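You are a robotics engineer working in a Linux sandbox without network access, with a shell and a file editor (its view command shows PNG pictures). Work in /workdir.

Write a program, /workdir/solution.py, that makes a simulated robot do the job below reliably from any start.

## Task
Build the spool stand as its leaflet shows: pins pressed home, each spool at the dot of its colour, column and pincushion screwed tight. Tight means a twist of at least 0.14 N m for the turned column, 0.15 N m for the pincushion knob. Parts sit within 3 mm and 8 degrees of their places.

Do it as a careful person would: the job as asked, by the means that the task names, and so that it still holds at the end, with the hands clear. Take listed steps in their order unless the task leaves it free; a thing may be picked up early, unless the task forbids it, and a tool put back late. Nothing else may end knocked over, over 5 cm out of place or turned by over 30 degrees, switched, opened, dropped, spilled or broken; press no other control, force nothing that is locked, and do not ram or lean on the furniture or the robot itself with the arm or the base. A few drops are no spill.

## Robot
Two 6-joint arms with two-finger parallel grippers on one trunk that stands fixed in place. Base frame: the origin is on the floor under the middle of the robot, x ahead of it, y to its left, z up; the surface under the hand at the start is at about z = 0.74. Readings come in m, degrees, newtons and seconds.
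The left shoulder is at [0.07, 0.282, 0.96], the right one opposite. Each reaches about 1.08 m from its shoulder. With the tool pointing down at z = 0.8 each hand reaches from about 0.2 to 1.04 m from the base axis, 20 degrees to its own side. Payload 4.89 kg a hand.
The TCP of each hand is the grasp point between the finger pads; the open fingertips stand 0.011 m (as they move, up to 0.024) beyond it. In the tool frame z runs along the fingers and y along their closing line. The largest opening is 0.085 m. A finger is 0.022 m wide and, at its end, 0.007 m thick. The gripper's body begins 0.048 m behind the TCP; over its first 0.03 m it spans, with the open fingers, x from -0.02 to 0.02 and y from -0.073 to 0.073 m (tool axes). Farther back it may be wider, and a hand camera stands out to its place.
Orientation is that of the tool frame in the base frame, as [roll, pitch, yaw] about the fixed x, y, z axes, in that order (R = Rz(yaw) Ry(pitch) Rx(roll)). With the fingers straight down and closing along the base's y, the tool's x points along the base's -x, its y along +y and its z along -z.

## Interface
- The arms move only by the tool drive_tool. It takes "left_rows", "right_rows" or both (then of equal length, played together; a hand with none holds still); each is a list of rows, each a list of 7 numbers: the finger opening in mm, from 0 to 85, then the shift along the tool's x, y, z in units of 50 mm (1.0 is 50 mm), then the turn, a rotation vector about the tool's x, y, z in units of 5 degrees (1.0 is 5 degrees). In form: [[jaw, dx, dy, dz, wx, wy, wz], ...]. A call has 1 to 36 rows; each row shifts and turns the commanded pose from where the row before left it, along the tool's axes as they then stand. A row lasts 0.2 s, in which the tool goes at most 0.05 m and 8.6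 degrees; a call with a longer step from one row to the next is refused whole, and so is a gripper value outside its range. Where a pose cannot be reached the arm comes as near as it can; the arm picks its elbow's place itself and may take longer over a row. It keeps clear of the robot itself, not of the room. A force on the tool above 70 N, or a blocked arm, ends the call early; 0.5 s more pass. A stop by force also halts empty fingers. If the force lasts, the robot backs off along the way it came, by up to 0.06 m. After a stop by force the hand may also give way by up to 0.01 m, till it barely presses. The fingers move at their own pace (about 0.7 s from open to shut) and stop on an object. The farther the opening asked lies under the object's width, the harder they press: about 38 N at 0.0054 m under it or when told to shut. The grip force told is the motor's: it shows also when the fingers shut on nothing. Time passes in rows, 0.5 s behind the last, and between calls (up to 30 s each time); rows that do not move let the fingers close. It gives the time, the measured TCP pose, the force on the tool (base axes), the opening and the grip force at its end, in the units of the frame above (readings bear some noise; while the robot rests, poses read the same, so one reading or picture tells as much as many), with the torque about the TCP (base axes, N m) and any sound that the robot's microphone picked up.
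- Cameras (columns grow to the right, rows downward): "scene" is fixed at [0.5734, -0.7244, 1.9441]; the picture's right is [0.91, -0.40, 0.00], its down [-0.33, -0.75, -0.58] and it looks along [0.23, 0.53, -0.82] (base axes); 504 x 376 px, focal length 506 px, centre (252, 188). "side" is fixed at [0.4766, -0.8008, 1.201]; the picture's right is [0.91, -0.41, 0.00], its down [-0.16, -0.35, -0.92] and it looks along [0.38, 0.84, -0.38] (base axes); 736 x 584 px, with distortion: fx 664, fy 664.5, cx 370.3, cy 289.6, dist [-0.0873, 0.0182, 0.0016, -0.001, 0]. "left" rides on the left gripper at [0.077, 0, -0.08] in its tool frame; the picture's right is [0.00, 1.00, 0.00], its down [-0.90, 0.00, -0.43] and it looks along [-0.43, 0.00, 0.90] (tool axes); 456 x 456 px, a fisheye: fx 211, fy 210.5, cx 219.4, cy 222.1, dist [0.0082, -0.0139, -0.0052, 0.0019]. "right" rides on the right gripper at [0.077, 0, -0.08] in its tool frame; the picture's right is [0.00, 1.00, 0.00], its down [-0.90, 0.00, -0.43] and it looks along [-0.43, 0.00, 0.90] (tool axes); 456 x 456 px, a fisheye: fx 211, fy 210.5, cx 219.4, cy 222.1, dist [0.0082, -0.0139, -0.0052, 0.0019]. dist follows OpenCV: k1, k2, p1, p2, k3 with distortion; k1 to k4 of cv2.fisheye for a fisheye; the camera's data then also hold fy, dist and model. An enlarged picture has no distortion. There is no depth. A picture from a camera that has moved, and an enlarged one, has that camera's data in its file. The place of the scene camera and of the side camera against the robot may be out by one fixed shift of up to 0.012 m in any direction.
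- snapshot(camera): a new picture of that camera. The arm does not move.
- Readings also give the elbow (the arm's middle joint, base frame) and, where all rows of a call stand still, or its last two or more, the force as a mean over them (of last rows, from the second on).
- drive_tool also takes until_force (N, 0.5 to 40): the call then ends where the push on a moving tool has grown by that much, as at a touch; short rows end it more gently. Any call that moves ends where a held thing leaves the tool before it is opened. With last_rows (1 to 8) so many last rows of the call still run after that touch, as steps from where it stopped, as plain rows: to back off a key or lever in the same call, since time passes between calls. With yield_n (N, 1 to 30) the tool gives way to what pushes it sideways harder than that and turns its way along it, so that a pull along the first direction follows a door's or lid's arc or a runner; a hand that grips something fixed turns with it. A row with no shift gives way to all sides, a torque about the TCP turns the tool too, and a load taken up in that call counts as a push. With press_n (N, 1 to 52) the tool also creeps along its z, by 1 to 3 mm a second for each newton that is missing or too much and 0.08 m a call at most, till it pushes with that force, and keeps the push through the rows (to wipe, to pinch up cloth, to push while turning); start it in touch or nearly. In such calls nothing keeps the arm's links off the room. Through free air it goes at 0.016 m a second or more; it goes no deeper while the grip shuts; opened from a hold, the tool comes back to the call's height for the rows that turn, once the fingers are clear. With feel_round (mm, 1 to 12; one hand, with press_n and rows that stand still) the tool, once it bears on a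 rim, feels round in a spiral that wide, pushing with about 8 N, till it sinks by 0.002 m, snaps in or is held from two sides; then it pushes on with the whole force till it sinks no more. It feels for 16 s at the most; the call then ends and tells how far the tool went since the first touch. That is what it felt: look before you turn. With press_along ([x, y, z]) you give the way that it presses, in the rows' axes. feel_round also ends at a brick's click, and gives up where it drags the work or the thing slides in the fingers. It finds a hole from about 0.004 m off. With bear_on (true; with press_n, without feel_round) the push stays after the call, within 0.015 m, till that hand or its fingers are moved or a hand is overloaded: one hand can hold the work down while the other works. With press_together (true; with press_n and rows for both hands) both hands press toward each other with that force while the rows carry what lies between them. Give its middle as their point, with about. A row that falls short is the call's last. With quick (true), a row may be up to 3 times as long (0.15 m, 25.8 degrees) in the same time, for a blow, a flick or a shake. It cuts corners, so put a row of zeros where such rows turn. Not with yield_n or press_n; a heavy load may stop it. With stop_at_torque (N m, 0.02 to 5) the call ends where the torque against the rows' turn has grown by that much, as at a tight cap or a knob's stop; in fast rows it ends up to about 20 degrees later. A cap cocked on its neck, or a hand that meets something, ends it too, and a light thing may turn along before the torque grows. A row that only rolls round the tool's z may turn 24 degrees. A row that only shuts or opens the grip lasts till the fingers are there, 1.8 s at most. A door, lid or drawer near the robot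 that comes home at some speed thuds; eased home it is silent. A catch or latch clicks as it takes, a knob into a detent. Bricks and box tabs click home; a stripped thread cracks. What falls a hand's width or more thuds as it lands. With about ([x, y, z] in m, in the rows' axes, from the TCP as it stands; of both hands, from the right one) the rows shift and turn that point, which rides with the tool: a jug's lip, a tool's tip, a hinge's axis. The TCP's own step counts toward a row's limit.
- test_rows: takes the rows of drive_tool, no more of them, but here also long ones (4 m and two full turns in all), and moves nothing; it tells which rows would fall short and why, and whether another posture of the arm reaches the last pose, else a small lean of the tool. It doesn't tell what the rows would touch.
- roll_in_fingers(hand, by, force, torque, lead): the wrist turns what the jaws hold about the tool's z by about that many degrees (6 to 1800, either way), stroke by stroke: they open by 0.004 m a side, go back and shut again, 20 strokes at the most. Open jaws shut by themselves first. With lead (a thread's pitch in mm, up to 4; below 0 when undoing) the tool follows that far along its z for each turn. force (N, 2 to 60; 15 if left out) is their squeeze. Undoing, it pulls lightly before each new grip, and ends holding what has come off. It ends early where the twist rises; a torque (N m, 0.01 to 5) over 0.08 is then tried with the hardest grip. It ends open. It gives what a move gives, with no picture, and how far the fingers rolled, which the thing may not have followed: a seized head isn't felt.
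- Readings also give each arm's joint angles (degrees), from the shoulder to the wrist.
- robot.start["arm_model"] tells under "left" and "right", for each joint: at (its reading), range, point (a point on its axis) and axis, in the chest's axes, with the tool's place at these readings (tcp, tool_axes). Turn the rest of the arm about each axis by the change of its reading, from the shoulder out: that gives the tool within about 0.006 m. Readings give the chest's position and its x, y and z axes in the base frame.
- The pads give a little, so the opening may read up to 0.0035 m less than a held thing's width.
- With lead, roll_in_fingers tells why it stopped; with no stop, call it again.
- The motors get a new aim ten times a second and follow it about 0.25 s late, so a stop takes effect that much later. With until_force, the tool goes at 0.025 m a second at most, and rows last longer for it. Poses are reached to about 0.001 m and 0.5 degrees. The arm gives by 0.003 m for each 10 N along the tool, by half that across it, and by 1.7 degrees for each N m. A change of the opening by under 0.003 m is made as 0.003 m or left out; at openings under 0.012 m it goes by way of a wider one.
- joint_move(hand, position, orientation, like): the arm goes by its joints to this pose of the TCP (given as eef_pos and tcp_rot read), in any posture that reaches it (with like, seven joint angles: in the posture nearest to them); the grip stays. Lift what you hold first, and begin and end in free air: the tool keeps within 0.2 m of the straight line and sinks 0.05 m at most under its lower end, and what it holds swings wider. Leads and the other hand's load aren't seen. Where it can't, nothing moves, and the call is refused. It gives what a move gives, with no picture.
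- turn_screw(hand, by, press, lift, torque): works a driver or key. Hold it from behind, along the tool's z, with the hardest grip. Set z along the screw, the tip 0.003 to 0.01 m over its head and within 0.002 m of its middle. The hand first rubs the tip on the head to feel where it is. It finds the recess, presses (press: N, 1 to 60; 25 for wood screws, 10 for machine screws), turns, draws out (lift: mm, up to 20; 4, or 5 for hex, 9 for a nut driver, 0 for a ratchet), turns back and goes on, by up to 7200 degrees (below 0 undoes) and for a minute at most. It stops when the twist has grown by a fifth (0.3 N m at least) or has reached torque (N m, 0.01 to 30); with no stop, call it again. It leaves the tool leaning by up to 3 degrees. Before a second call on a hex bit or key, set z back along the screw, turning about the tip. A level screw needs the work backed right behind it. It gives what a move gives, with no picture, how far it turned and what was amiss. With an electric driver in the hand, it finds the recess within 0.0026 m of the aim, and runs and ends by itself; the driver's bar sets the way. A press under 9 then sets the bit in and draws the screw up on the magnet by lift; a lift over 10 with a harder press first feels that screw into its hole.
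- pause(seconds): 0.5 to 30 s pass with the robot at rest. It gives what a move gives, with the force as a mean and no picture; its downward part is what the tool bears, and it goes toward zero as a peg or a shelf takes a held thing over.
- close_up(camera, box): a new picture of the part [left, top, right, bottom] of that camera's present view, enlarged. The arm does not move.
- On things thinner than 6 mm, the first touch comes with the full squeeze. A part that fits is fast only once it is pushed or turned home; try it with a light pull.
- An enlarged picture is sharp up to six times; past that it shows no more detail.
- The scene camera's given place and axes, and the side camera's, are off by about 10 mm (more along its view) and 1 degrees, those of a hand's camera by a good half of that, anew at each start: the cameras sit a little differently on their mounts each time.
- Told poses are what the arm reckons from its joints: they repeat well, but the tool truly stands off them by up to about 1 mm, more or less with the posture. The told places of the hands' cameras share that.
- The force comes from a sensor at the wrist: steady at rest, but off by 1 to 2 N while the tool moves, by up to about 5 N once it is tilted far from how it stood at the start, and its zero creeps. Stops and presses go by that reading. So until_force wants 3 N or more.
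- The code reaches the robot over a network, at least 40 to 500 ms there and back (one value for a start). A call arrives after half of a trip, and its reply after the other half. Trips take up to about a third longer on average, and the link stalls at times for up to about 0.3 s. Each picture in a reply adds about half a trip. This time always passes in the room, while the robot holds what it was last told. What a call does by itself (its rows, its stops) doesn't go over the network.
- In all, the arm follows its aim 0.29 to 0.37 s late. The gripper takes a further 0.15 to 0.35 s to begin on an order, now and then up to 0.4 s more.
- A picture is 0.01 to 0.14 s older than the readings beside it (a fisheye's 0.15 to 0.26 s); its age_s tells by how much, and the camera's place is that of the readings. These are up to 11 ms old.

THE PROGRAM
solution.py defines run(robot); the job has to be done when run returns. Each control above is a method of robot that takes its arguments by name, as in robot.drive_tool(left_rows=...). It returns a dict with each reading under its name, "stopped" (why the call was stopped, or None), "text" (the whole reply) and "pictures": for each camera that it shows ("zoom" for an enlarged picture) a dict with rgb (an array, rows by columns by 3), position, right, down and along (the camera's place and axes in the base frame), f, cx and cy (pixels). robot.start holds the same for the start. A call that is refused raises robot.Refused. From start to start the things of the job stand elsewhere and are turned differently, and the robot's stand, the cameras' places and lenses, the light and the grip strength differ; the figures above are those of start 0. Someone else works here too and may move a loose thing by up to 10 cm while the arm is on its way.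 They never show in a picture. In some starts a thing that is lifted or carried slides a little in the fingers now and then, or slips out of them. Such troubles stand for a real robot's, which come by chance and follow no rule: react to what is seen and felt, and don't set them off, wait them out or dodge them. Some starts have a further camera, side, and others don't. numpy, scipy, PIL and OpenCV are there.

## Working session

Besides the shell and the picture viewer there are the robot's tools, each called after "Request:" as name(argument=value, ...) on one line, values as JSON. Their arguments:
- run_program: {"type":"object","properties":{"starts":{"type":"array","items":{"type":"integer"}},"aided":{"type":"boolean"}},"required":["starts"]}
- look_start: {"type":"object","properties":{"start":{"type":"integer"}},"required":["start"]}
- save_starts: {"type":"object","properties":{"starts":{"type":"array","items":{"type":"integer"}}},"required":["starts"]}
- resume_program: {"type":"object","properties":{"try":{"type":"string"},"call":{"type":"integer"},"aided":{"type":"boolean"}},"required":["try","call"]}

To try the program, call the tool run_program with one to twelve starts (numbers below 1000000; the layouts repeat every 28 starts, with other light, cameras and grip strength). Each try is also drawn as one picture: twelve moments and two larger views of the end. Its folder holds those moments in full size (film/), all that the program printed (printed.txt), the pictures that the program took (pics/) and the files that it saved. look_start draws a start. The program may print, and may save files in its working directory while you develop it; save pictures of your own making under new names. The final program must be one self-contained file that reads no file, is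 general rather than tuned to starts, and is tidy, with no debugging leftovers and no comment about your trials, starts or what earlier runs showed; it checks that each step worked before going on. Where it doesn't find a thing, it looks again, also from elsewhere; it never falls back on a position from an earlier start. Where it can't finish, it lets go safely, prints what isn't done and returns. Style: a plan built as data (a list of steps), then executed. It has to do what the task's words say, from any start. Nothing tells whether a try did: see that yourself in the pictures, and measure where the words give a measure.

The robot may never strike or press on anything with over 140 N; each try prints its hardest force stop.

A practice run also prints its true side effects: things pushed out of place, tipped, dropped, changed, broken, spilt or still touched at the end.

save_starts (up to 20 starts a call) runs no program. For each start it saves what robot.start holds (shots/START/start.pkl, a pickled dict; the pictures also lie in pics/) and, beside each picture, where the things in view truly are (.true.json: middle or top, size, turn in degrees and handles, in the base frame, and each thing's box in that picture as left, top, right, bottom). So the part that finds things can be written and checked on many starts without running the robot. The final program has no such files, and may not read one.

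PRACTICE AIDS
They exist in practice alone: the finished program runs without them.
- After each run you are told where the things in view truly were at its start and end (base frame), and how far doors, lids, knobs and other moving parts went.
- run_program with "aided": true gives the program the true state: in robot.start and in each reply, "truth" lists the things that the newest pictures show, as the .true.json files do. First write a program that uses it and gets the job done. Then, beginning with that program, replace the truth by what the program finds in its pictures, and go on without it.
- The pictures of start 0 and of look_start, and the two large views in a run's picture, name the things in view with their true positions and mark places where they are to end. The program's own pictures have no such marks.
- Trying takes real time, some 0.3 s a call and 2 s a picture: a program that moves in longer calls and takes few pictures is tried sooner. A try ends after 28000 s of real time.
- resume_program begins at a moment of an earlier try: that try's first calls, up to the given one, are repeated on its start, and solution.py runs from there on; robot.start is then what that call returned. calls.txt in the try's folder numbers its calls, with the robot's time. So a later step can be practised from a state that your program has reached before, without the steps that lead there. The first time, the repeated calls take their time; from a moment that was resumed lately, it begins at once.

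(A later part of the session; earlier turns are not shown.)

Request:
run_program(starts=[200,201,202,203,204,205,206,207,208,209,210,211], aided=true)

```text
start 200: the program ran to its end; ended at 1438 s after 690 calls; force stops 0; side effects: none; picture: runs/011_start200/film.png
truly, at the start (base frame, m): spool stand base middle [0.681, -0.037, 0.758], turned -26.0 degrees; red quilting spool middle [0.781, -0.41, 0.765], turned -13.0 degrees; yellow quilting spool middle [0.659, -0.22, 0.765], turned 120.0 degrees; green quilting spool middle [0.761, -0.506, 0.765], turned 139.0 degrees; blue quilting spool middle [0.748, -0.211, 0.765], turned -39.0 degrees; pink quilting spool middle [0.695, -0.362, 0.765], turned -160.0 degrees; bobbin deck middle [1.014, 0.336, 0.753], turned -127.0 degrees; steel thimble middle [0.821, -0.117, 0.751], turned -55.0 degrees; full bobbin middle [0.804, -0.262, 0.746], turned -107.0 degrees; full bobbin middle [0.851, 0.003, 0.746], turned -49.0 degrees; turned column middle [0.935, 0.064, 0.756], turned -122.0 degrees; pincushion knob middle [0.911, -0.083, 0.759], turned -105.0 degrees; brass spool pin middle [0.79, 0.305, 0.781], turned 167.0 degrees; brass spool pin middle [0.781, 0.266, 0.781], turned 167.0 degrees; brass spool pin middle [0.772, 0.227, 0.781], turned 167.0 degrees; brass spool pin middle [0.764, 0.188, 0.781], turned 167.0 degrees
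truly, at the end (base frame, m): spool stand base middle [0.681, -0.035, 0.758], turned -26.0 degrees; red quilting spool middle [0.657, -0.084, 0.789], turned 36.0 degrees; yellow quilting spool middle [0.72, -0.073, 0.789], turned -104.0 degrees; green quilting spool middle [0.729, -0.01, 0.789], turned 32.0 degrees; blue quilting spool middle [0.671, 0.018, 0.789], turned -88.0 degrees; pink quilting spool middle [0.627, -0.028, 0.789], turned -168.0 degrees; bobbin deck middle [0.681, -0.036, 0.892], turned -32.0 degrees; steel thimble middle [0.821, -0.117, 0.751], turned -55.0 degrees; full bobbin middle [0.804, -0.262, 0.746], turned -107.0 degrees; full bobbin middle [0.851, 0.003, 0.746], turned -49.0 degrees; turned column middle [0.681, -0.035, 0.84], turned -161.0 degrees; pincushion knob middle [0.681, -0.035, 0.924], turned -130.0 degrees; brass spool pin middle [0.657, -0.084, 0.785], turned -86.0 degrees; brass spool pin middle [0.72, -0.073, 0.785], turned -14.0 degrees; brass spool pin middle [0.729, -0.01, 0.785], turned 118.0 degrees; brass spool pin middle [0.671, 0.018, 0.785], turned -170.0 degrees
knob: the base is not where it was
bobbin 1: the bobbin 1 is not where it was
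bobbin 1: the bobbin 1 is not where it was
bobbin 1: the bobbin 1 is not where it was
bobbin 1: the bobbin 1 is not where it was
bobbin 1: the bobbin 1 is not where it was
bobbin 1: the bobbin 1 is not where it was
Not done: bobbin 1, bobbin 2, thimble

start 201: the program ran to its end; ended at 487 s after 183 calls; force stops 0; side effects: none; picture: runs/011_start201/film.png
truly, at the start (base frame, m): spool stand base middle [0.739, 0.009, 0.758], turned -77.0 degrees; red quilting spool middle [0.734, -0.201, 0.765], turned -172.0 degrees; yellow quilting spool middle [0.751, -0.139, 0.765], turned 86.0 degrees; green quilting spool middle [0.636, -0.322, 0.765], turned -14.0 degrees; blue quilting spool middle [0.885, -0.181, 0.765], turned 166.0 degrees; pink quilting spool middle [0.833, -0.289, 0.765], turned -133.0 degrees; bobbin deck middle [1.0, 0.174, 0.753], turned 169.0 degrees; steel thimble middle [0.821, -0.409, 0.751], turned -114.0 degrees; full bobbin middle [0.994, -0.26, 0.746], turned 94.0 degrees; full bobbin middle [0.868, -0.391, 0.746], turned -53.0 degrees; turned column middle [0.9, -0.064, 0.756], turned -102.0 degrees; pincushion knob middle [0.904, -0.307, 0.759], turned -5.0 degrees; brass spool pin middle [0.876, 0.318, 0.781], turned 142.0 degrees; brass spool pin middle [0.852, 0.287, 0.781], turned 142.0 degrees; brass spool pin middle [0.827, 0.255, 0.781], turned 142.0 degrees; brass spool pin middle [0.802, 0.224, 0.781], turned 142.0 degrees
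truly, at the end (base frame, m): spool stand base middle [0.739, 0.009, 0.758], turned -77.0 degrees; red quilting spool middle [0.734, -0.201, 0.765], turned -172.0 degrees; yellow quilting spool middle [0.751, -0.139, 0.765], turned 86.0 degrees; green quilting spool middle [0.636, -0.322, 0.765], turned -14.0 degrees; blue quilting spool middle [0.885, -0.181, 0.765], turned 166.0 degrees; pink quilting spool middle [0.833, -0.289, 0.765], turned -133.0 degrees; bobbin deck middle [1.0, 0.174, 0.753], turned 169.0 degrees; steel thimble middle [0.821, -0.409, 0.751], turned -114.0 degrees; full bobbin middle [0.994, -0.26, 0.746], turned 94.0 degrees; full bobbin middle [0.868, -0.391, 0.746], turned -53.0 degrees; turned column middle [0.9, -0.064, 0.756], turned -102.0 degrees; pincushion knob middle [0.904, -0.307, 0.759], turned -5.0 degrees; brass spool pin middle [0.876, 0.318, 0.781], turned 142.0 degrees; brass spool pin middle [0.852, 0.287, 0.781], turned 142.0 degrees; brass spool pin middle [0.827, 0.255, 0.781], turned 142.0 degrees; brass spool pin middle [0.802, 0.224, 0.781], turned 142.0 degrees
base: the right camera did not see the base well
base: the right camera did not see the base well
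base: the right camera did not see the base well
base: the right camera did not see the base well
base: the right camera did not see the base well
base: the right camera did not see the base well
Not done: base, column, pin 1, pin 2, pin 3, pin 4, pin 5, red spool, yellow spool, green spool, blue spool, pink spool, deck, knob, bobbin 1, bobbin 2, thimble

start 202: the program ran to its end; ended at 449 s after 237 calls; force stops 0; side effects: none; picture: runs/011_start202/film.png
truly, at the start (base frame, m): spool stand base middle [0.88, -0.012, 0.758], turned -104.0 degrees; red quilting spool middle [0.891, -0.307, 0.765], turned -105.0 degrees; yellow quilting spool middle [0.712, 0.022, 0.765], turned -171.0 degrees; green quilting spool middle [0.712, -0.358, 0.765], turned -84.0 degrees; blue quilting spool middle [0.716, -0.141, 0.765], turned 178.0 degrees; pink quilting spool middle [0.744, -0.233, 0.765], turned -106.0 degrees; bobbin deck middle [0.869, 0.328, 0.753], turned -154.0 degrees; steel thimble middle [0.659, -0.167, 0.751], turned -115.0 degrees; full bobbin middle [0.809, -0.403, 0.746], turned -115.0 degrees; full bobbin middle [0.667, -0.26, 0.746], turned -160.0 degrees; turned column middle [1.026, 0.197, 0.756], turned -166.0 degrees; pincushion knob middle [0.897, -0.175, 0.759], turned -3.0 degrees; brass spool pin middle [0.726, 0.309, 0.781], turned 176.0 degrees; brass spool pin middle [0.723, 0.269, 0.781], turned 176.0 degrees; brass spool pin middle [0.721, 0.229, 0.781], turned 176.0 degrees; brass spool pin middle [0.718, 0.189, 0.781], turned 176.0 degrees
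truly, at the end (base frame, m): spool stand base middle [0.74, 0.0, 0.758], turned -104.0 degrees; red quilting spool middle [0.891, -0.307, 0.765], turned -105.0 degrees; yellow quilting spool middle [0.61, 0.149, 0.765], turned -167.0 degrees; green quilting spool middle [0.712, -0.358, 0.765], turned -84.0 degrees; blue quilting spool middle [0.716, -0.141, 0.765], turned 178.0 degrees; pink quilting spool middle [0.744, -0.233, 0.765], turned -106.0 degrees; bobbin deck middle [0.869, 0.328, 0.753], turned -154.0 degrees; steel thimble middle [0.659, -0.167, 0.751], turned -115.0 degrees; full bobbin middle [0.809, -0.403, 0.746], turned -115.0 degrees; full bobbin middle [0.667, -0.26, 0.746], turned -160.0 degrees; turned column middle [0.669, -0.041, 0.777], turned -38.0 degrees; pincushion knob middle [0.897, -0.175, 0.759], turned -3.0 degrees; brass spool pin middle [0.726, 0.309, 0.781], turned 176.0 degrees; brass spool pin middle [0.723, 0.269, 0.781], turned 176.0 degrees; brass spool pin middle [0.721, 0.229, 0.781], turned 176.0 degrees; brass spool pin middle [0.718, 0.189, 0.781], turned 176.0 degrees
column: the column is not where it was
column: the column cannot be taken and set down
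column: the column cannot be taken and set down
column: the fingers touched something beside the column
column: the column cannot be taken and set down
column: the column cannot be taken and set down
Not done: column, pin 1, pin 2, pin 3, pin 4, pin 5, red spool, yellow spool, green spool, blue spool, pink spool, deck, knob, bobbin 1, bobbin 2, thimble

start 203: the program ran to its end; ended at 626 s after 355 calls; force stops 0; side effects: none; picture: runs/011_start203/film.png
truly, at the start (base frame, m): spool stand base middle [0.711, 0.001, 0.758], turned 57.0 degrees; red quilting spool middle [0.861, -0.286, 0.765], turned -60.0 degrees; yellow quilting spool middle [0.785, -0.202, 0.765], turned 70.0 degrees; green quilting spool middle [0.826, -0.365, 0.765], turned 20.0 degrees; blue quilting spool middle [0.927, -0.197, 0.765], turned 124.0 degrees; pink quilting spool middle [0.662, -0.174, 0.765], turned 169.0 degrees; bobbin deck middle [0.968, 0.326, 0.753], turned 10.0 degrees; steel thimble middle [0.793, -0.269, 0.751], turned 142.0 degrees; full bobbin middle [0.601, -0.186, 0.746], turned -171.0 degrees; full bobbin middle [0.615, -0.311, 0.746], turned 100.0 degrees; turned column middle [0.913, 0.195, 0.756], turned 24.0 degrees; pincushion knob middle [0.951, -0.024, 0.759], turned -38.0 degrees; brass spool pin middle [0.715, 0.313, 0.781], turned -158.0 degrees; brass spool pin middle [0.731, 0.276, 0.781], turned -158.0 degrees; brass spool pin middle [0.746, 0.239, 0.781], turned -158.0 degrees; brass spool pin middle [0.761, 0.202, 0.781], turned -158.0 degrees
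truly, at the end (base frame, m): spool stand base middle [0.712, 0.0, 0.758], turned 57.0 degrees; red quilting spool middle [0.861, -0.286, 0.765], turned -60.0 degrees; yellow quilting spool middle [0.785, -0.202, 0.765], turned 70.0 degrees; green quilting spool middle [0.826, -0.365, 0.765], turned 20.0 degrees; blue quilting spool middle [0.927, -0.197, 0.765], turned 124.0 degrees; pink quilting spool middle [0.662, -0.174, 0.765], turned 169.0 degrees; bobbin deck middle [0.968, 0.326, 0.753], turned 10.0 degrees; steel thimble middle [0.793, -0.269, 0.751], turned 142.0 degrees; full bobbin middle [0.601, -0.186, 0.746], turned -171.0 degrees; full bobbin middle [0.615, -0.311, 0.746], turned 100.0 degrees; turned column middle [0.712, 0.0, 0.84], turned -8.0 degrees; pincushion knob middle [0.951, -0.024, 0.759], turned -38.0 degrees; brass spool pin middle [0.715, 0.313, 0.781], turned -158.0 degrees; brass spool pin middle [0.731, 0.276, 0.781], turned -158.0 degrees; brass spool pin middle [0.746, 0.239, 0.781], turned -158.0 degrees; brass spool pin middle [0.766, 0.06, 0.767], turned 158.0 degrees
pin 2: the pin 2 does not go home
pin 2: the pin 2 is not where it was
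pin 2: the pin 2 cannot be taken and set down
pin 2: the pin 2 cannot be taken and set down
pin 2: the fingers touched something beside the pin 2
pin 2: the fingers touched something beside the pin 2
Not done: pin 2, pin 3, pin 4, pin 5, red spool, yellow spool, green spool, blue spool, pink spool, deck, knob, bobbin 1, bobbin 2, thimble

start 204: the program ran to its end; ended at 927 s after 452 calls; force stops 0; side effects: sew cushion is still touched; picture: runs/011_start204/film.png
truly, at the start (base frame, m): spool stand base middle [0.629, 0.061, 0.758], turned -111.0 degrees; red quilting spool middle [0.824, -0.308, 0.765], turned 12.0 degrees; yellow quilting spool middle [0.853, -0.116, 0.765], turned 15.0 degrees; green quilting spool middle [0.818, -0.399, 0.765], turned -134.0 degrees; blue quilting spool middle [0.786, -0.193, 0.765], turned 170.0 degrees; pink quilting spool middle [0.703, -0.26, 0.765], turned 52.0 degrees; bobbin deck middle [0.877, 0.401, 0.753], turned 68.0 degrees; steel thimble middle [0.82, 0.032, 0.751], turned 133.0 degrees; full bobbin middle [0.913, -0.345, 0.746], turned -111.0 degrees; full bobbin middle [0.759, -0.25, 0.746], turned 111.0 degrees; turned column middle [0.944, 0.074, 0.756], turned 114.0 degrees; pincushion knob middle [0.695, -0.386, 0.759], turned -132.0 degrees; brass spool pin middle [0.803, 0.249, 0.781], turned -170.0 degrees; brass spool pin middle [0.81, 0.21, 0.781], turned -170.0 degrees; brass spool pin middle [0.817, 0.171, 0.781], turned -170.0 degrees; brass spool pin middle [0.824, 0.131, 0.781], turned -170.0 degrees
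truly, at the end (base frame, m): spool stand base middle [0.631, 0.06, 0.758], turned -110.0 degrees; red quilting spool middle [0.581, 0.079, 0.789], turned 23.0 degrees; yellow quilting spool middle [0.598, 0.017, 0.789], turned 50.0 degrees; green quilting spool middle [0.661, 0.015, 0.789], turned 1.0 degrees; blue quilting spool middle [0.682, 0.075, 0.789], turned 2.0 degrees; pink quilting spool middle [0.633, 0.114, 0.789], turned -40.0 degrees; bobbin deck middle [0.631, 0.06, 0.892], turned -111.0 degrees; steel thimble middle [0.82, 0.032, 0.751], turned 133.0 degrees; full bobbin middle [0.913, -0.345, 0.746], turned -111.0 degrees; full bobbin middle [0.759, -0.25, 0.746], turned 111.0 degrees; turned column middle [0.631, 0.06, 0.84], turned 54.0 degrees; pincushion knob middle [0.486, -0.261, 1.173], turned -115.0 degrees; brass spool pin middle [0.633, 0.114, 0.785], turned 132.0 degrees; brass spool pin middle [0.683, 0.075, 0.785], turned 136.0 degrees; brass spool pin middle [0.661, 0.015, 0.785], turned 4.0 degrees; brass spool pin middle [0.598, 0.017, 0.785], turned -68.0 degrees
yellow spool: the yellow spool slipped out of the fingers
knob: the base is not where it was
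^^
  File "solution.py", line 1567, in g
    r = f(*a, **k)
  File "solution.py", line 1500, in attempt
    self.prepare()
    ~~~~~~~~~~~~^^
  File "solution.py", line 1567, in g
    r = f(*a, **k)
  File "solution.py", line 1269, in prepare
    self.empty_hands()
    ~~~~~~~~~~~~~~~~^^
  File "solution.py", line 1274, in empty_hands
    self.relocate(hand.load, resting_places(self.bench, hand.load))
                             ~~~~~~~~~~~~~~^^^^^^^^^^^^^^^^^^^^^^^
  File "solution.py", line 1208, in resting_places
    pose = shift(*spot) @ turn(z=forward) @ thing.shape.rests[lying][0]
                                            ~~~~~~~~~~~~~~~~~^^^^^^^
IndexError: list index out of range

start 205: the program ran to its end; ended at 1139 s after 530 calls; force stops 0; side effects: sew cushion is still touched; picture: runs/011_start205/film.png
truly, at the start (base frame, m): spool stand base middle [0.738, 0.088, 0.758], turned 131.0 degrees; red quilting spool middle [0.974, -0.153, 0.765], turned 119.0 degrees; yellow quilting spool middle [0.735, -0.069, 0.765], turned 62.0 degrees; green quilting spool middle [0.806, -0.209, 0.765], turned 3.0 degrees; blue quilting spool middle [0.87, -0.102, 0.765], turned -170.0 degrees; pink quilting spool middle [0.676, -0.155, 0.765], turned 16.0 degrees; bobbin deck middle [0.957, 0.374, 0.753], turned 17.0 degrees; steel thimble middle [0.855, -0.335, 0.751], turned 15.0 degrees; full bobbin middle [0.937, -0.02, 0.746], turned -114.0 degrees; full bobbin middle [0.649, -0.073, 0.746], turned -159.0 degrees; turned column middle [0.977, 0.174, 0.756], turned -127.0 degrees; pincushion knob middle [0.629, -0.267, 0.759], turned -113.0 degrees; brass spool pin middle [0.764, 0.422, 0.781], turned -168.0 degrees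; brass spool pin middle [0.773, 0.383, 0.781], turned -168.0 degrees; brass spool pin middle [0.781, 0.344, 0.781], turned -168.0 degrees; brass spool pin middle [0.79, 0.305, 0.781], turned -168.0 degrees
truly, at the end (base frame, m): spool stand base middle [0.703, 0.055, 0.758], turned 133.0 degrees; red quilting spool middle [0.743, 0.091, 0.789], turned 40.0 degrees; yellow quilting spool middle [0.681, 0.104, 0.789], turned 10.0 degrees; green quilting spool middle [0.65, 0.048, 0.789], turned 48.0 degrees; blue quilting spool middle [0.693, 0.002, 0.789], turned -105.0 degrees; pink quilting spool middle [0.751, 0.029, 0.789], turned 151.0 degrees; bobbin deck middle [0.703, 0.055, 0.892], turned 131.0 degrees; steel thimble middle [0.855, -0.335, 0.751], turned 15.0 degrees; full bobbin middle [0.937, -0.02, 0.746], turned -114.0 degrees; full bobbin middle [0.649, -0.073, 0.746], turned -159.0 degrees; turned column middle [0.703, 0.055, 0.84], turned 161.0 degrees; pincushion knob middle [0.483, -0.26, 1.172], turned -109.0 degrees; brass spool pin middle [0.751, 0.029, 0.785], turned -59.0 degrees; brass spool pin middle [0.693, 0.002, 0.785], turned 169.0 degrees; brass spool pin middle [0.65, 0.048, 0.785], turned 97.0 degrees; brass spool pin middle [0.681, 0.104, 0.785], turned 85.0 degrees
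column: the column is not where it was
yellow spool: the fingers missed the yellow spool
knob: the knob is not where it was
knob: the knob does not go in
^^
  File "solution.py", line 1567, in g
    r = f(*a, **k)
  File "solution.py", line 1500, in attempt
    self.prepare()
    ~~~~~~~~~~~~^^
  File "solution.py", line 1567, in g
    r = f(*a, **k)
  File "solution.py", line 1269, in prepare
    self.empty_hands()
    ~~~~~~~~~~~~~~~~^^
  File "solution.py", line 1274, in empty_hands
    self.relocate(hand.load, resting_places(self.bench, hand.load))
                             ~~~~~~~~~~~~~~^^^^^^^^^^^^^^^^^^^^^^^
  File "solution.py", line 1208, in resting_places
    pose = shift(*spot) @ turn(z=forward) @ thing.shape.rests[lying][0]
                                            ~~~~~~~~~~~~~~~~~^^^^^^^
IndexError: list index out of range

start 206: the program ran to its end; ended at 1005 s after 568 calls; force stops 0; side effects: none; picture: runs/011_start206/film.png
truly, at the start (base frame, m): spool stand base middle [0.747, -0.01, 0.758], turned 94.0 degrees; red quilting spool middle [0.958, -0.402, 0.765], turned -36.0 degrees; yellow quilting spool middle [0.891, -0.029, 0.765], turned 18.0 degrees; green quilting spool middle [0.819, -0.482, 0.765], turned -138.0 degrees; blue quilting spool middle [0.787, -0.181, 0.765], turned -23.0 degrees; pink quilting spool middle [0.773, -0.328, 0.765], turned 0.0 degrees; bobbin deck middle [0.91, 0.343, 0.753], turned 21.0 degrees; steel thimble middle [0.976, -0.043, 0.751], turned -43.0 degrees; full bobbin middle [1.048, -0.111, 0.746], turned -124.0 degrees; full bobbin middle [0.702, -0.396, 0.746], turned 32.0 degrees; turned column middle [0.963, 0.128, 0.756], turned -1.0 degrees; pincushion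 knob middle [1.03, -0.178, 0.759], turned -59.0 degrees; brass spool pin middle [0.738, 0.329, 0.781], turned -165.0 degrees; brass spool pin middle [0.748, 0.29, 0.781], turned -165.0 degrees; brass spool pin middle [0.758, 0.252, 0.781], turned -165.0 degrees; brass spool pin middle [0.769, 0.213, 0.781], turned -165.0 degrees
truly, at the end (base frame, m): spool stand base middle [0.749, -0.011, 0.758], turned 92.0 degrees; red quilting spool middle [0.958, -0.402, 0.765], turned -36.0 degrees; yellow quilting spool middle [0.891, -0.029, 0.765], turned 18.0 degrees; green quilting spool middle [0.819, -0.482, 0.765], turned -138.0 degrees; blue quilting spool middle [0.787, -0.181, 0.765], turned -23.0 degrees; pink quilting spool middle [0.773, -0.328, 0.765], turned 0.0 degrees; bobbin deck middle [0.91, 0.343, 0.753], turned 21.0 degrees; steel thimble middle [0.976, -0.043, 0.751], turned -43.0 degrees; full bobbin middle [1.048, -0.111, 0.746], turned -124.0 degrees; full bobbin middle [0.702, -0.396, 0.746], turned 32.0 degrees; turned column middle [0.749, -0.011, 0.84], turned 37.0 degrees; pincushion knob middle [1.03, -0.178, 0.759], turned -59.0 degrees; brass spool pin middle [0.738, 0.329, 0.781], turned -165.0 degrees; brass spool pin middle [0.73, -0.042, 0.767], turned -84.0 degrees; brass spool pin middle [0.704, 0.019, 0.785], turned -108.0 degrees; brass spool pin middle [0.763, 0.04, 0.785], turned -167.0 degrees
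pin 1: the base is not where it was
pin 1: the base is not where it was
pin 1: the base is not where it was
pin 4: the pin 4 does not go home
pin 4: the fingers missed the pin 4
pin 4: the fingers missed the pin 4
pin 4: the fingers missed the pin 4
pin 4: the fingers missed the pin 4
pin 4: the fingers missed the pin 4
Not done: pin 4, pin 5, red spool, yellow spool, green spool, blue spool, pink spool, deck, knob, bobbin 1, bobbin 2, thimble

start 207: the program ran to its end; ended at 1179 s after 642 calls; force stops 0; side effects: none; picture: runs/011_start207/film.png
truly, at the start (base frame, m): spool stand base middle [0.886, 0.061, 0.758], turned 66.0 degrees; red quilting spool middle [0.788, -0.215, 0.765], turned 174.0 degrees; yellow quilting spool middle [0.737, 0.061, 0.765], turned 102.0 degrees; green quilting spool middle [0.667, -0.281, 0.765], turned 171.0 degrees; blue quilting spool middle [0.855, -0.092, 0.765], turned -40.0 degrees; pink quilting spool middle [0.648, -0.093, 0.765], turned 152.0 degrees; bobbin deck middle [1.013, 0.381, 0.753], turned 98.0 degrees; steel thimble middle [0.99, -0.335, 0.751], turned 130.0 degrees; full bobbin middle [0.856, -0.292, 0.746], turned -146.0 degrees; full bobbin middle [0.648, 0.116, 0.746], turned 116.0 degrees; turned column middle [0.996, 0.262, 0.756], turned 155.0 degrees; pincushion knob middle [0.955, -0.28, 0.759], turned -95.0 degrees; brass spool pin middle [0.841, 0.463, 0.781], turned 174.0 degrees; brass spool pin middle [0.836, 0.424, 0.781], turned 174.0 degrees; brass spool pin middle [0.832, 0.384, 0.781], turned 174.0 degrees; brass spool pin middle [0.828, 0.344, 0.781], turned 174.0 degrees
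truly, at the end (base frame, m): spool stand base middle [0.742, 0.0, 0.758], turned 65.0 degrees; red quilting spool middle [0.795, -0.211, 0.765], turned 175.0 degrees; yellow quilting spool middle [0.61, 0.21, 0.765], turned 112.0 degrees; green quilting spool middle [0.666, -0.281, 0.765], turned 170.0 degrees; blue quilting spool middle [0.855, -0.092, 0.765], turned -40.0 degrees; pink quilting spool middle [0.648, -0.093, 0.765], turned 152.0 degrees; bobbin deck middle [1.013, 0.381, 0.753], turned 98.0 degrees; steel thimble middle [0.99, -0.335, 0.751], turned 130.0 degrees; full bobbin middle [0.856, -0.292, 0.746], turned -146.0 degrees; full bobbin middle [0.648, 0.116, 0.746], turned 116.0 degrees; turned column middle [0.742, 0.0, 0.84], turned -43.0 degrees; pincushion knob middle [0.955, -0.28, 0.759], turned -95.0 degrees; brass spool pin middle [0.791, -0.023, 0.785], turned 125.0 degrees; brass spool pin middle [0.818, 0.465, 0.775], turned 89.0 degrees; brass spool pin middle [0.832, 0.385, 0.781], turned 173.0 degrees; brass spool pin middle [0.828, 0.345, 0.781], turned 173.0 degrees
column: the column does not sit in the fingers as it should
column: the column is not where it was
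pin 2: the pin 2 does not sit in the fingers as it should
pin 2: the pin 2 does not go in
pin 2: the pin 2 is not where it was
pin 2: the fingers missed the pin 2
pin 2: the pin 2 cannot be taken and set down
pin 2: the pin 2 cannot be taken and set down
Not done: pin 2, pin 3, pin 4, pin 5, red spool, yellow spool, green spool, blue spool, pink spool, deck, knob, bobbin 1, bobbin 2, thimble

start 208: the program ran to its end; ended at 1206 s after 702 calls; force stops 0; side effects: sew cushion is still touched; picture: runs/011_start208/film.png
truly, at the start (base frame, m): spool stand base middle [0.875, 0.128, 0.758], turned 12.0 degrees; red quilting spool middle [0.856, -0.154, 0.765], turned -178.0 degrees; yellow quilting spool middle [0.66, 0.005, 0.765], turned -60.0 degrees; green quilting spool middle [0.574, -0.102, 0.765], turned -8.0 degrees; blue quilting spool middle [0.926, -0.065, 0.765], turned 169.0 degrees; pink quilting spool middle [0.872, -0.009, 0.765], turned 93.0 degrees; bobbin deck middle [1.033, 0.411, 0.753], turned 161.0 degrees; steel thimble middle [0.732, 0.005, 0.751], turned 47.0 degrees; full bobbin middle [0.901, -0.18, 0.746], turned -119.0 degrees; full bobbin middle [0.785, -0.114, 0.746], turned -14.0 degrees; turned column middle [0.863, 0.32, 0.756], turned -140.0 degrees; pincushion knob middle [0.785, -0.022, 0.759], turned -90.0 degrees; brass spool pin middle [0.662, 0.437, 0.781], turned -144.0 degrees; brass spool pin middle [0.685, 0.404, 0.781], turned -144.0 degrees; brass spool pin middle [0.709, 0.372, 0.781], turned -144.0 degrees; brass spool pin middle [0.732, 0.339, 0.781], turned -144.0 degrees
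truly, at the end (base frame, m): spool stand base middle [0.653, 0.119, 0.758], turned 12.0 degrees; red quilting spool middle [0.664, 0.066, 0.789], turned -134.0 degrees; yellow quilting spool middle [0.707, 0.113, 0.789], turned -112.0 degrees; green quilting spool middle [0.676, 0.168, 0.789], turned -61.0 degrees; blue quilting spool middle [0.614, 0.155, 0.789], turned 136.0 degrees; pink quilting spool middle [0.607, 0.091, 0.789], turned 106.0 degrees; bobbin deck middle [0.653, 0.118, 0.892], turned 12.0 degrees; steel thimble middle [0.732, 0.005, 0.751], turned 47.0 degrees; full bobbin middle [0.901, -0.18, 0.746], turned -119.0 degrees; full bobbin middle [0.785, -0.114, 0.746], turned -14.0 degrees; turned column middle [0.653, 0.119, 0.84], turned 56.0 degrees; pincushion knob middle [0.416, -0.399, 1.089], turned 107.0 degrees; brass spool pin middle [0.607, 0.092, 0.785], turned -166.0 degrees; brass spool pin middle [0.613, 0.155, 0.785], turned -102.0 degrees; brass spool pin middle [0.676, 0.168, 0.785], turned -174.0 degrees; brass spool pin middle [0.707, 0.113, 0.785], turned 114.0 degrees
pink spool: the pink spool does not sit in the fingers as it should
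knob: the knob does not go in
knob: the knob slipped out of the fingers
knob: a pose is out of reach
knob: the knob cannot be taken and set down
knob: the knob cannot be taken and set down
knob: the knob cannot be taken and set down
Not done: knob, bobbin 1, bobbin 2, thimble
the knob cannot be taken and set down

start 209: the program ran to its end; ended at 1403 s after 602 calls; force stops 1, the hardest at 96 N; side effects: sew cushion is still touched; picture: runs/011_start209/film.png
truly, at the start (base frame, m): spool stand base middle [0.862, 0.007, 0.758], turned -2.0 degrees; red quilting spool middle [0.848, -0.286, 0.765], turned 176.0 degrees; yellow quilting spool middle [0.793, -0.144, 0.765], turned 164.0 degrees; green quilting spool middle [0.65, -0.376, 0.765], turned -122.0 degrees; blue quilting spool middle [0.895, -0.119, 0.765], turned 57.0 degrees; pink quilting spool middle [0.849, -0.213, 0.765], turned 163.0 degrees; bobbin deck middle [0.831, 0.366, 0.753], turned 40.0 degrees; steel thimble middle [0.67, -0.15, 0.751], turned 107.0 degrees; full bobbin middle [0.919, -0.302, 0.746], turned -78.0 degrees; full bobbin middle [0.901, -0.183, 0.746], turned 142.0 degrees; turned column middle [0.875, 0.21, 0.756], turned -175.0 degrees; pincushion knob middle [0.668, 0.016, 0.759], turned 78.0 degrees; brass spool pin middle [0.649, 0.257, 0.781], turned -169.0 degrees; brass spool pin middle [0.657, 0.217, 0.781], turned -169.0 degrees; brass spool pin middle [0.665, 0.178, 0.781], turned -169.0 degrees; brass spool pin middle [0.673, 0.139, 0.781], turned -169.0 degrees
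truly, at the end (base frame, m): spool stand base middle [0.413, 0.399, 0.937], turned 84.0 degrees; red quilting spool middle [0.465, 0.393, 0.97], turned -43.0 degrees; yellow quilting spool middle [0.433, 0.448, 0.968], turned 38.0 degrees; green quilting spool middle [0.371, 0.434, 0.964], turned -121.0 degrees; blue quilting spool middle [0.365, 0.371, 0.964], turned 100.0 degrees; pink quilting spool middle [0.423, 0.346, 0.968], turned -92.0 degrees; bobbin deck middle [0.405, 0.399, 1.07], turned 77.0 degrees; steel thimble middle [0.67, -0.15, 0.751], turned 107.0 degrees; full bobbin middle [0.919, -0.302, 0.746], turned -78.0 degrees; full bobbin middle [0.901, -0.183, 0.746], turned 142.0 degrees; turned column middle [0.408, 0.399, 1.018], turned 84.0 degrees; pincushion knob middle [0.402, 0.4, 1.109], turned 114.0 degrees; brass spool pin middle [0.423, 0.346, 0.964], turned -108.0 degrees; brass spool pin middle [0.365, 0.372, 0.96], turned -179.0 degrees; brass spool pin middle [0.371, 0.435, 0.96], turned 109.0 degrees; brass spool pin middle [0.433, 0.448, 0.964], turned -23.0 degrees
knob: the knob does not go in
knob: the knob does not go in
knob: the left hand did not arrive: stopped in row 18 (left hand): the force on the tool passed its limit at 96 N (the readings are from after the stop); the commanded pose is now the measured one
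                                              ~~~~~~~~^^^^^^^^^^^^^^^^^^^^^^^^^^^^^^^^^^^
  File "solution.py", line 1567, in g
    r = f(*a, **k)
  File "solution.py", line 1567, in g
    r = f(*a, **k)
  File "solution.py", line 924, in fit
    view, [body for part in group for body in bodies_of(part.shape.solids, part.pose)],
                                              ~~~~~~~~~^^^^^^^^^^^^^^^^^^^^^^^^^^^^^^
  File "solution.py", line 431, in bodies_of
    return [(solid, pose @ solid.place) for solid in solids]
                    ~~~~~^~~~~~~~~~~~~
ValueError: matmul: Input operand 0 does not have enough dimensions (has 0, gufunc core with signature (n?,k),(k,m?)->(n?,m?) requires 1)

start 210: the program ran to its end; ended at 848 s after 384 calls; force stops 0; side effects: none; picture: runs/011_start210/film.png
truly, at the start (base frame, m): spool stand base middle [0.753, 0.047, 0.758], turned -162.0 degrees; red quilting spool middle [0.862, -0.244, 0.765], turned -173.0 degrees; yellow quilting spool middle [0.915, -0.053, 0.765], turned 166.0 degrees; green quilting spool middle [0.724, -0.286, 0.765], turned -142.0 degrees; blue quilting spool middle [0.756, -0.107, 0.765], turned 100.0 degrees; pink quilting spool middle [0.845, -0.145, 0.765], turned 162.0 degrees; bobbin deck middle [0.855, 0.435, 0.753], turned 74.0 degrees; steel thimble middle [0.91, -0.181, 0.751], turned -68.0 degrees; full bobbin middle [1.014, -0.099, 0.746], turned -52.0 degrees; full bobbin middle [0.898, -0.406, 0.746], turned -23.0 degrees; turned column middle [0.965, 0.255, 0.756], turned -120.0 degrees; pincushion knob middle [0.862, 0.201, 0.759], turned -28.0 degrees; brass spool pin middle [0.716, 0.363, 0.781], turned 180.0 degrees; brass spool pin middle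 [0.716, 0.323, 0.781], turned 180.0 degrees; brass spool pin middle [0.715, 0.283, 0.781], turned 180.0 degrees; brass spool pin middle [0.715, 0.243, 0.781], turned 180.0 degrees
truly, at the end (base frame, m): spool stand base middle [0.72, 0.031, 0.758], turned -161.0 degrees; red quilting spool middle [0.862, -0.244, 0.765], turned -173.0 degrees; yellow quilting spool middle [0.915, -0.053, 0.765], turned 166.0 degrees; green quilting spool middle [0.724, -0.286, 0.765], turned -142.0 degrees; blue quilting spool middle [0.756, -0.107, 0.765], turned 100.0 degrees; pink quilting spool middle [0.845, -0.145, 0.765], turned 162.0 degrees; bobbin deck middle [0.855, 0.435, 0.753], turned 74.0 degrees; steel thimble middle [0.91, -0.181, 0.751], turned -68.0 degrees; full bobbin middle [1.014, -0.099, 0.746], turned -52.0 degrees; full bobbin middle [0.898, -0.406, 0.746], turned -23.0 degrees; turned column middle [0.72, 0.031, 0.84], turned 153.0 degrees; pincushion knob middle [0.862, 0.201, 0.759], turned -28.0 degrees; brass spool pin middle [0.715, 0.363, 0.781], turned 179.0 degrees; brass spool pin middle [0.715, 0.323, 0.781], turned 179.0 degrees; brass spool pin middle [0.714, 0.283, 0.781], turned 179.0 degrees; brass spool pin middle [0.713, 0.243, 0.781], turned 179.0 degrees
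pin 1: the pin 1 does not go in
pin 1: the pin 1 does not go home
pin 1: the fingers missed the pin 1
pin 1: the fingers missed the pin 1
pin 1: the fingers missed the pin 1
pin 1: the fingers missed the pin 1
Not done: pin 1, pin 2, pin 3, pin 4, pin 5, red spool, yellow spool, green spool, blue spool, pink spool, deck, knob, bobbin 1, bobbin 2, thimble

start 211: the program ran to its end; ended at 1086 s after 504 calls; force stops 0; side effects: none; picture: runs/011_start211/film.png
truly, at the start (base frame, m): spool stand base middle [0.74, 0.1, 0.758], turned -127.0 degrees; red quilting spool middle [0.94, -0.192, 0.765], turned -13.0 degrees; yellow quilting spool middle [0.758, -0.088, 0.765], turned 75.0 degrees; green quilting spool middle [0.897, -0.257, 0.765], turned 132.0 degrees; blue quilting spool middle [0.967, 0.018, 0.765], turned 157.0 degrees; pink quilting spool middle [0.828, -0.068, 0.765], turned 56.0 degrees; bobbin deck middle [0.971, 0.35, 0.753], turned -98.0 degrees; steel thimble middle [0.755, -0.34, 0.751], turned 93.0 degrees; full bobbin middle [0.989, 0.123, 0.746], turned 40.0 degrees; full bobbin middle [0.97, -0.245, 0.746], turned -22.0 degrees; turned column middle [0.96, 0.234, 0.756], turned 58.0 degrees; pincushion knob middle [0.691, -0.066, 0.759], turned -115.0 degrees; brass spool pin middle [0.805, 0.438, 0.781], turned -170.0 degrees; brass spool pin middle [0.812, 0.398, 0.781], turned -170.0 degrees; brass spool pin middle [0.819, 0.359, 0.781], turned -170.0 degrees; brass spool pin middle [0.826, 0.319, 0.781], turned -170.0 degrees
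truly, at the end (base frame, m): spool stand base middle [0.699, 0.06, 0.758], turned -127.0 degrees; red quilting spool middle [0.656, 0.093, 0.789], turned -20.0 degrees; yellow quilting spool middle [0.654, 0.028, 0.789], turned 94.0 degrees; green quilting spool middle [0.714, 0.007, 0.789], turned -122.0 degrees; blue quilting spool middle [0.753, 0.058, 0.789], turned 36.0 degrees; pink quilting spool middle [0.717, 0.11, 0.789], turned -24.0 degrees; bobbin deck middle [0.699, 0.059, 0.892], turned -127.0 degrees; steel thimble middle [0.755, -0.34, 0.751], turned 93.0 degrees; full bobbin middle [0.989, 0.123, 0.746], turned 40.0 degrees; full bobbin middle [0.97, -0.245, 0.746], turned -22.0 degrees; turned column middle [0.699, 0.06, 0.84], turned -168.0 degrees; pincushion knob middle [0.598, -0.112, 0.759], turned 86.0 degrees; brass spool pin middle [0.717, 0.11, 0.785], turned 94.0 degrees; brass spool pin middle [0.753, 0.058, 0.785], turned -32.0 degrees; brass spool pin middle [0.714, 0.008, 0.785], turned -163.0 degrees; brass spool pin middle [0.654, 0.029, 0.785], turned 125.0 degrees
knob: the base is not where it was
knob: the knob is not where it was
knob: the knob is not where it was
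knob: the knob is not where it was
knob: the knob is not where it was
knob: the knob is not where it was
Not done: knob, bobbin 1, bobbin 2, thimble
```

```bash
cd /workdir; for s in 200 201 202 203 204 205 206 207 208 209 210 211; do echo == $s; grep -E "TROUBLE|END" runs/011_start$s/log.txt | cut -c1-110 | head -14; done; du -sh runs; df -h . | tail -1
```

```text
== 200
[447 1083s] TROUBLE the base is not where it was
[498 1162s] TROUBLE the bobbin 1 is not where it was
[533 1211s] TROUBLE the bobbin 1 is not where it was
[568 1258s] TROUBLE the bobbin 1 is not where it was
[619 1329s] TROUBLE the bobbin 1 is not where it was
[654 1380s] TROUBLE the bobbin 1 is not where it was
[689 1431s] TROUBLE the bobbin 1 is not where it was
[690 1438s] END real 3674
== 201
[42 103s] TROUBLE the right camera did not see the base well
[70 176s] TROUBLE the right camera did not see the base well
[98 250s] TROUBLE the right camera did not see the base well
[126 325s] TROUBLE the right camera did not see the base well
[154 402s] TROUBLE the right camera did not see the base well
[182 480s] TROUBLE the right camera did not see the base well
[183 487s] END real 1207
== 202
[116 279s] TROUBLE the column is not where it was
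[133 292s] TROUBLE the column cannot be taken and set down
[149 318s] TROUBLE the column cannot be taken and set down
[187 380s] TROUBLE the fingers touched something beside the column
[220 424s] TROUBLE the column cannot be taken and set down
[236 437s] TROUBLE the column cannot be taken and set down
[237 449s] END real 1123
== 203
[188 404s] TROUBLE the pin 2 does not go home
[212 437s] TROUBLE the pin 2 is not where it was
[244 475s] TROUBLE the pin 2 cannot be taken and set down
[276 512s] TROUBLE the pin 2 cannot be taken and set down
[315 570s] TROUBLE the fingers touched something beside the pin 2
[354 621s] TROUBLE the fingers touched something beside the pin 2
[355 626s] END real 1271
== 204
[276 584s] TROUBLE the yellow spool slipped out of the fingers
[435 911s] TROUBLE the base is not where it was
[452 926s] END real 2118
== 205
[98 248s] TROUBLE the column is not where it was
[339 765s] TROUBLE the fingers missed the yellow spool
[449 986s] TROUBLE the knob is not where it was
[514 1123s] TROUBLE the knob does not go in
[530 1137s] END real 2478
== 206
[188 407s] TROUBLE the base is not where it was
[253 501s] TROUBLE the base is not where it was
[310 590s] TROUBLE the base is not where it was
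[442 809s] TROUBLE the pin 4 does not go home
[469 849s] TROUBLE the fingers missed the pin 4
[494 886s] TROUBLE the fingers missed the pin 4
[518 927s] TROUBLE the fingers missed the pin 4
[543 965s] TROUBLE the fingers missed the pin 4
[567 1000s] TROUBLE the fingers missed the pin 4
[568 1005s] END real 1899
== 207
[128 303s] TROUBLE the column does not sit in the fingers as it should
[187 390s] TROUBLE the column is not where it was
[372 762s] TROUBLE the pin 2 does not sit in the fingers as it should
[461 928s] TROUBLE the pin 2 does not go in
[521 1006s] TROUBLE the pin 2 is not where it was
[545 1049s] TROUBLE the fingers missed the pin 2
[593 1108s] TROUBLE the pin 2 cannot be taken and set down
[641 1172s] TROUBLE the pin 2 cannot be taken and set down
[642 1179s] END real 2376
== 208
[359 720s] TROUBLE the pink spool does not sit in the fingers as it should
[499 977s] TROUBLE the knob does not go in
[532 1024s] TROUBLE the knob slipped out of the fingers
[589 1091s] TROUBLE a pose is out of reach
[621 1120s] TROUBLE the knob cannot be taken and set down
[653 1150s] TROUBLE the knob cannot be taken and set down
[701 1201s] TROUBLE the knob cannot be taken and set down
[701 1201s] TROUBLE the knob cannot be taken and set down
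[702 1206s] END real 2761
== 209
[465 1126s] TROUBLE the knob does not go in
[537 1295s] TROUBLE the knob does not go in
[587 1386s] TROUBLE the left hand did not arrive: stopped in row 18 (left hand): the force on the tool passed 
[602 1398s] END real 3959
== 210
[187 467s] TROUBLE the pin 1 does not go in
[281 671s] TROUBLE the pin 1 does not go home
[308 714s] TROUBLE the fingers missed the pin 1
[333 756s] TROUBLE the fingers missed the pin 1
[358 798s] TROUBLE the fingers missed the pin 1
[383 842s] TROUBLE the fingers missed the pin 1
[384 848s] END real 1639
== 211
[396 910s] TROUBLE the base is not where it was
[428 965s] TROUBLE the knob is not where it was
[446 993s] TROUBLE the knob is not where it was
[465 1022s] TROUBLE the knob is not where it was
[484 1052s] TROUBLE the knob is not where it was
[503 1081s] TROUBLE the knob is not where it was
[504 1086s] END real 2104
1.4G	runs
/dev/vda        252G  2.9G   79G   4% /
```

```bash
cd /workdir && grep -n "STEP" runs/011_start200/log.txt | cut -d: -f2 | tr '\n' ' '; echo; a=$(grep "STEP pin 1" runs/011_start200/log.txt | head -1 | sed 's/\[\([0-9]*\) .*/\1/'); W=190 ./lg 011_start200 $a $((a+34))
```

```text
[58 132s] STEP base [58 132s] STEP column [127 334s] STEP pin 1 [150 385s] STEP pin 2 [172 432s] STEP pin 3 [194 478s] STEP pin 4 [215 518s] STEP pin 5 [237 562s] STEP red spool [255 605s] STEP yellow spool [273 646s] STEP green spool [290 686s] STEP blue spool [308 728s] STEP pink spool [325 768s] STEP deck [345 815s] STEP knob [481 1124s] STEP knob [496 1154s] STEP bobbin 1 [531 1203s] STEP bobbin 1 [566 1250s] STEP bobbin 1 [617 1320s] STEP bobbin 1 [652 1370s] STEP bobbin 1 [687 1420s] STEP bobbin 1 
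[127 334s] fit column share 0.83 moved [ 0.4 -0.1 0.7] turned [ 0.1 0.1 -0. ] at [679.9 -36. 840.6] truth-est [ 0.1 0. -0.6]
[127 334s] STEP pin 1
[127 334s] take pin 1 left slant -15 for press [656.6 -84.7 750. ]
[130 347s] fit rack share 0.97 moved [ 0.3 -0.3 0.1] turned [ 0. 0. -0.1] at [771.8 226. 752.5] 
[131 347s] settle pin 1 score 0.69 moved [ 0.1 -0.1 -0.3] at [789. 304. 780.3] truth-est [1. 1. 0.7]
[132 350s] l n3 [787.6 305.7 880.4] roll -78.4 F [-0.2 0.2 0.3] Tz 0.01 gap 24.4 
[133 354s] l n17 {until_force: 5} [787.8 305.4 810.9] roll -78.4 F [-0.2 -0.1 0.6] Tz 0.02 gap 24.4 
[134 356s] l n1 [788. 305.4 811. ] roll -78.4 F [0.3 0. 0.8] Tz 0.04 gap 5.9 
[135 356s] fit pin 1 in hand share 0.96 moved [-0.7 -0.1 0. ] turned [-0. -0.4 0.1] at [788.6 303.2 780.4] truth-est [0.4 1.8 0.6]
[135 356s] free: 1.00 [-1.6 -0.1 1.5]
[138 365s] fit pin 1 in hand share 0.86 moved [ 0.3 0.1 -0. ] turned [ 0. 0.6 -0.1] at [655.2 -84.5 832.8] truth-est [-0.2 -0.5 1.2]
[138 365s] free: 0.86 [-0.1 0. 0.1]
[139 365s] fit base share 0.89 moved [ 0.1 0.2 -0. ] turned [0. 0. 0.2] at [679.7 -35.7 752. ] truth-est [ 0.3 -0.3 -0.5]
[140 368s] l n3 [654.2 -85.4 848.2] roll 69.2 F [ 0.7 -0.1 0.3] Tz 0.04 gap 5.9 
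[141 369s] l n3 [654.1 -85.4 848.3] roll 69.2 F [0.7 0.2 0.4] Tz 0.03 gap 5.9 
[142 372s] l n15 {until_force: 4} [654.7 -85.5 826.9] roll 69.2 F [ 1. -0.1 -0.1] Tz 0.03 gap 5.9 STOP10 force
[142 372s] left 11.3
[143 375s] l n10 {press_n: 7.4} [654.8 -85.6 819.7] roll 69.2 F [-0.5 0.6 7.7] Tz -0.01 gap 5.9 
[143 375s] left 4.1
[144 378s] l n8 {press_n: 16.4} [655.2 -85.8 814.7] roll 69.3 F [-1.1 2.2 16.7] Tz 0.03 gap 5.9 {heard: snap}
[144 378s] left -0.9
[144 378s] release pin 1 at [656.8 -84.5 750. ]
[145 379s] l n3 [655.2 -85.4 814.8] roll 69.2 F [ 1.1 -0.9 3.2] Tz 0.0 gap 5.9 
[146 381s] l n3 [655. -85.3 814.9] roll 69.2 F [ 1.4 -0.5 0.8] Tz 0.02 gap 5.9 
[147 383s] l n1 [654.9 -85.3 814.8] roll 69.2 F [ 0.5 0.4 -0.2] Tz 0.01 gap 24.1 
[149 385s] fit base share 0.92 moved [-0.3 0.3 0.1] turned [ 0. 0. -0.2] at [679.3 -35.4 752. ] truth-est [ 0.7 -0.6 -0.5]
[150 385s] fit pin 1 share 0.85 moved [ 0.1 -0.2 -0.7] turned [0. 0. 0.] at [656.4 -84.4 784.4] truth-est [ 0.6 -0.6 0.6]
[150 385s] STEP pin 2
[150 385s] take pin 2 left slant -15 for press [718.6 -72.4 750. ]
[152 393s] fit rack share 0.95 moved [-0.6 0.1 0.1] turned [0. 0. 0.2] at [771.2 226.1 752.6] 
[153 393s] settle pin 2 score 0.70 moved [ 0. -0. -0.1] at [779.7 265.2 780.5] truth-est [1.3 0.8 0.5]
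[154 396s] l n3 [779.9 266.5 880.1] roll -75.0 F [ 0.5 -0.9 0.3] Tz -0.02 gap 24.1 
[155 400s] l n16 {until_force: 5} [780.1 266.2 810.5] roll -74.9 F [-0.2 -0.4 0.3] Tz 0.03 gap 24.1 
[156 402s] l n1 [780.1 266.2 810.6] roll -74.9 F [-0.4 0.2 0.4] Tz 0.02 gap 5.9 
[157 402s] fit pin 2 in hand share 0.95 moved [-0.4 -0.3 0. ] turned [ 0.3 -0.2 -0.4] at [780.1 265. 780.6] truth-est [0.9 1. 0.4]
[157 402s] free: 0.95 [-1.2 -0. 1. ]
[160 412s] fit pin 2 in hand share 0.94 moved [ 0.2 0.2 -0. ] turned [-0.3 0.3 0.3] at [718.2 -72.2 833.9] truth-est [ 0.8 -0.8 1.1]
[160 412s] free: 0.94 [-0.5 -0. 0.7]
[161 412s] fit base share 0.78 moved [ 0.1 -0.4 -0. ] turned [0. 0. 0.1] at [679.4 -35.8 752. ] truth-est [ 0.6 -0.2 -0.5]
```

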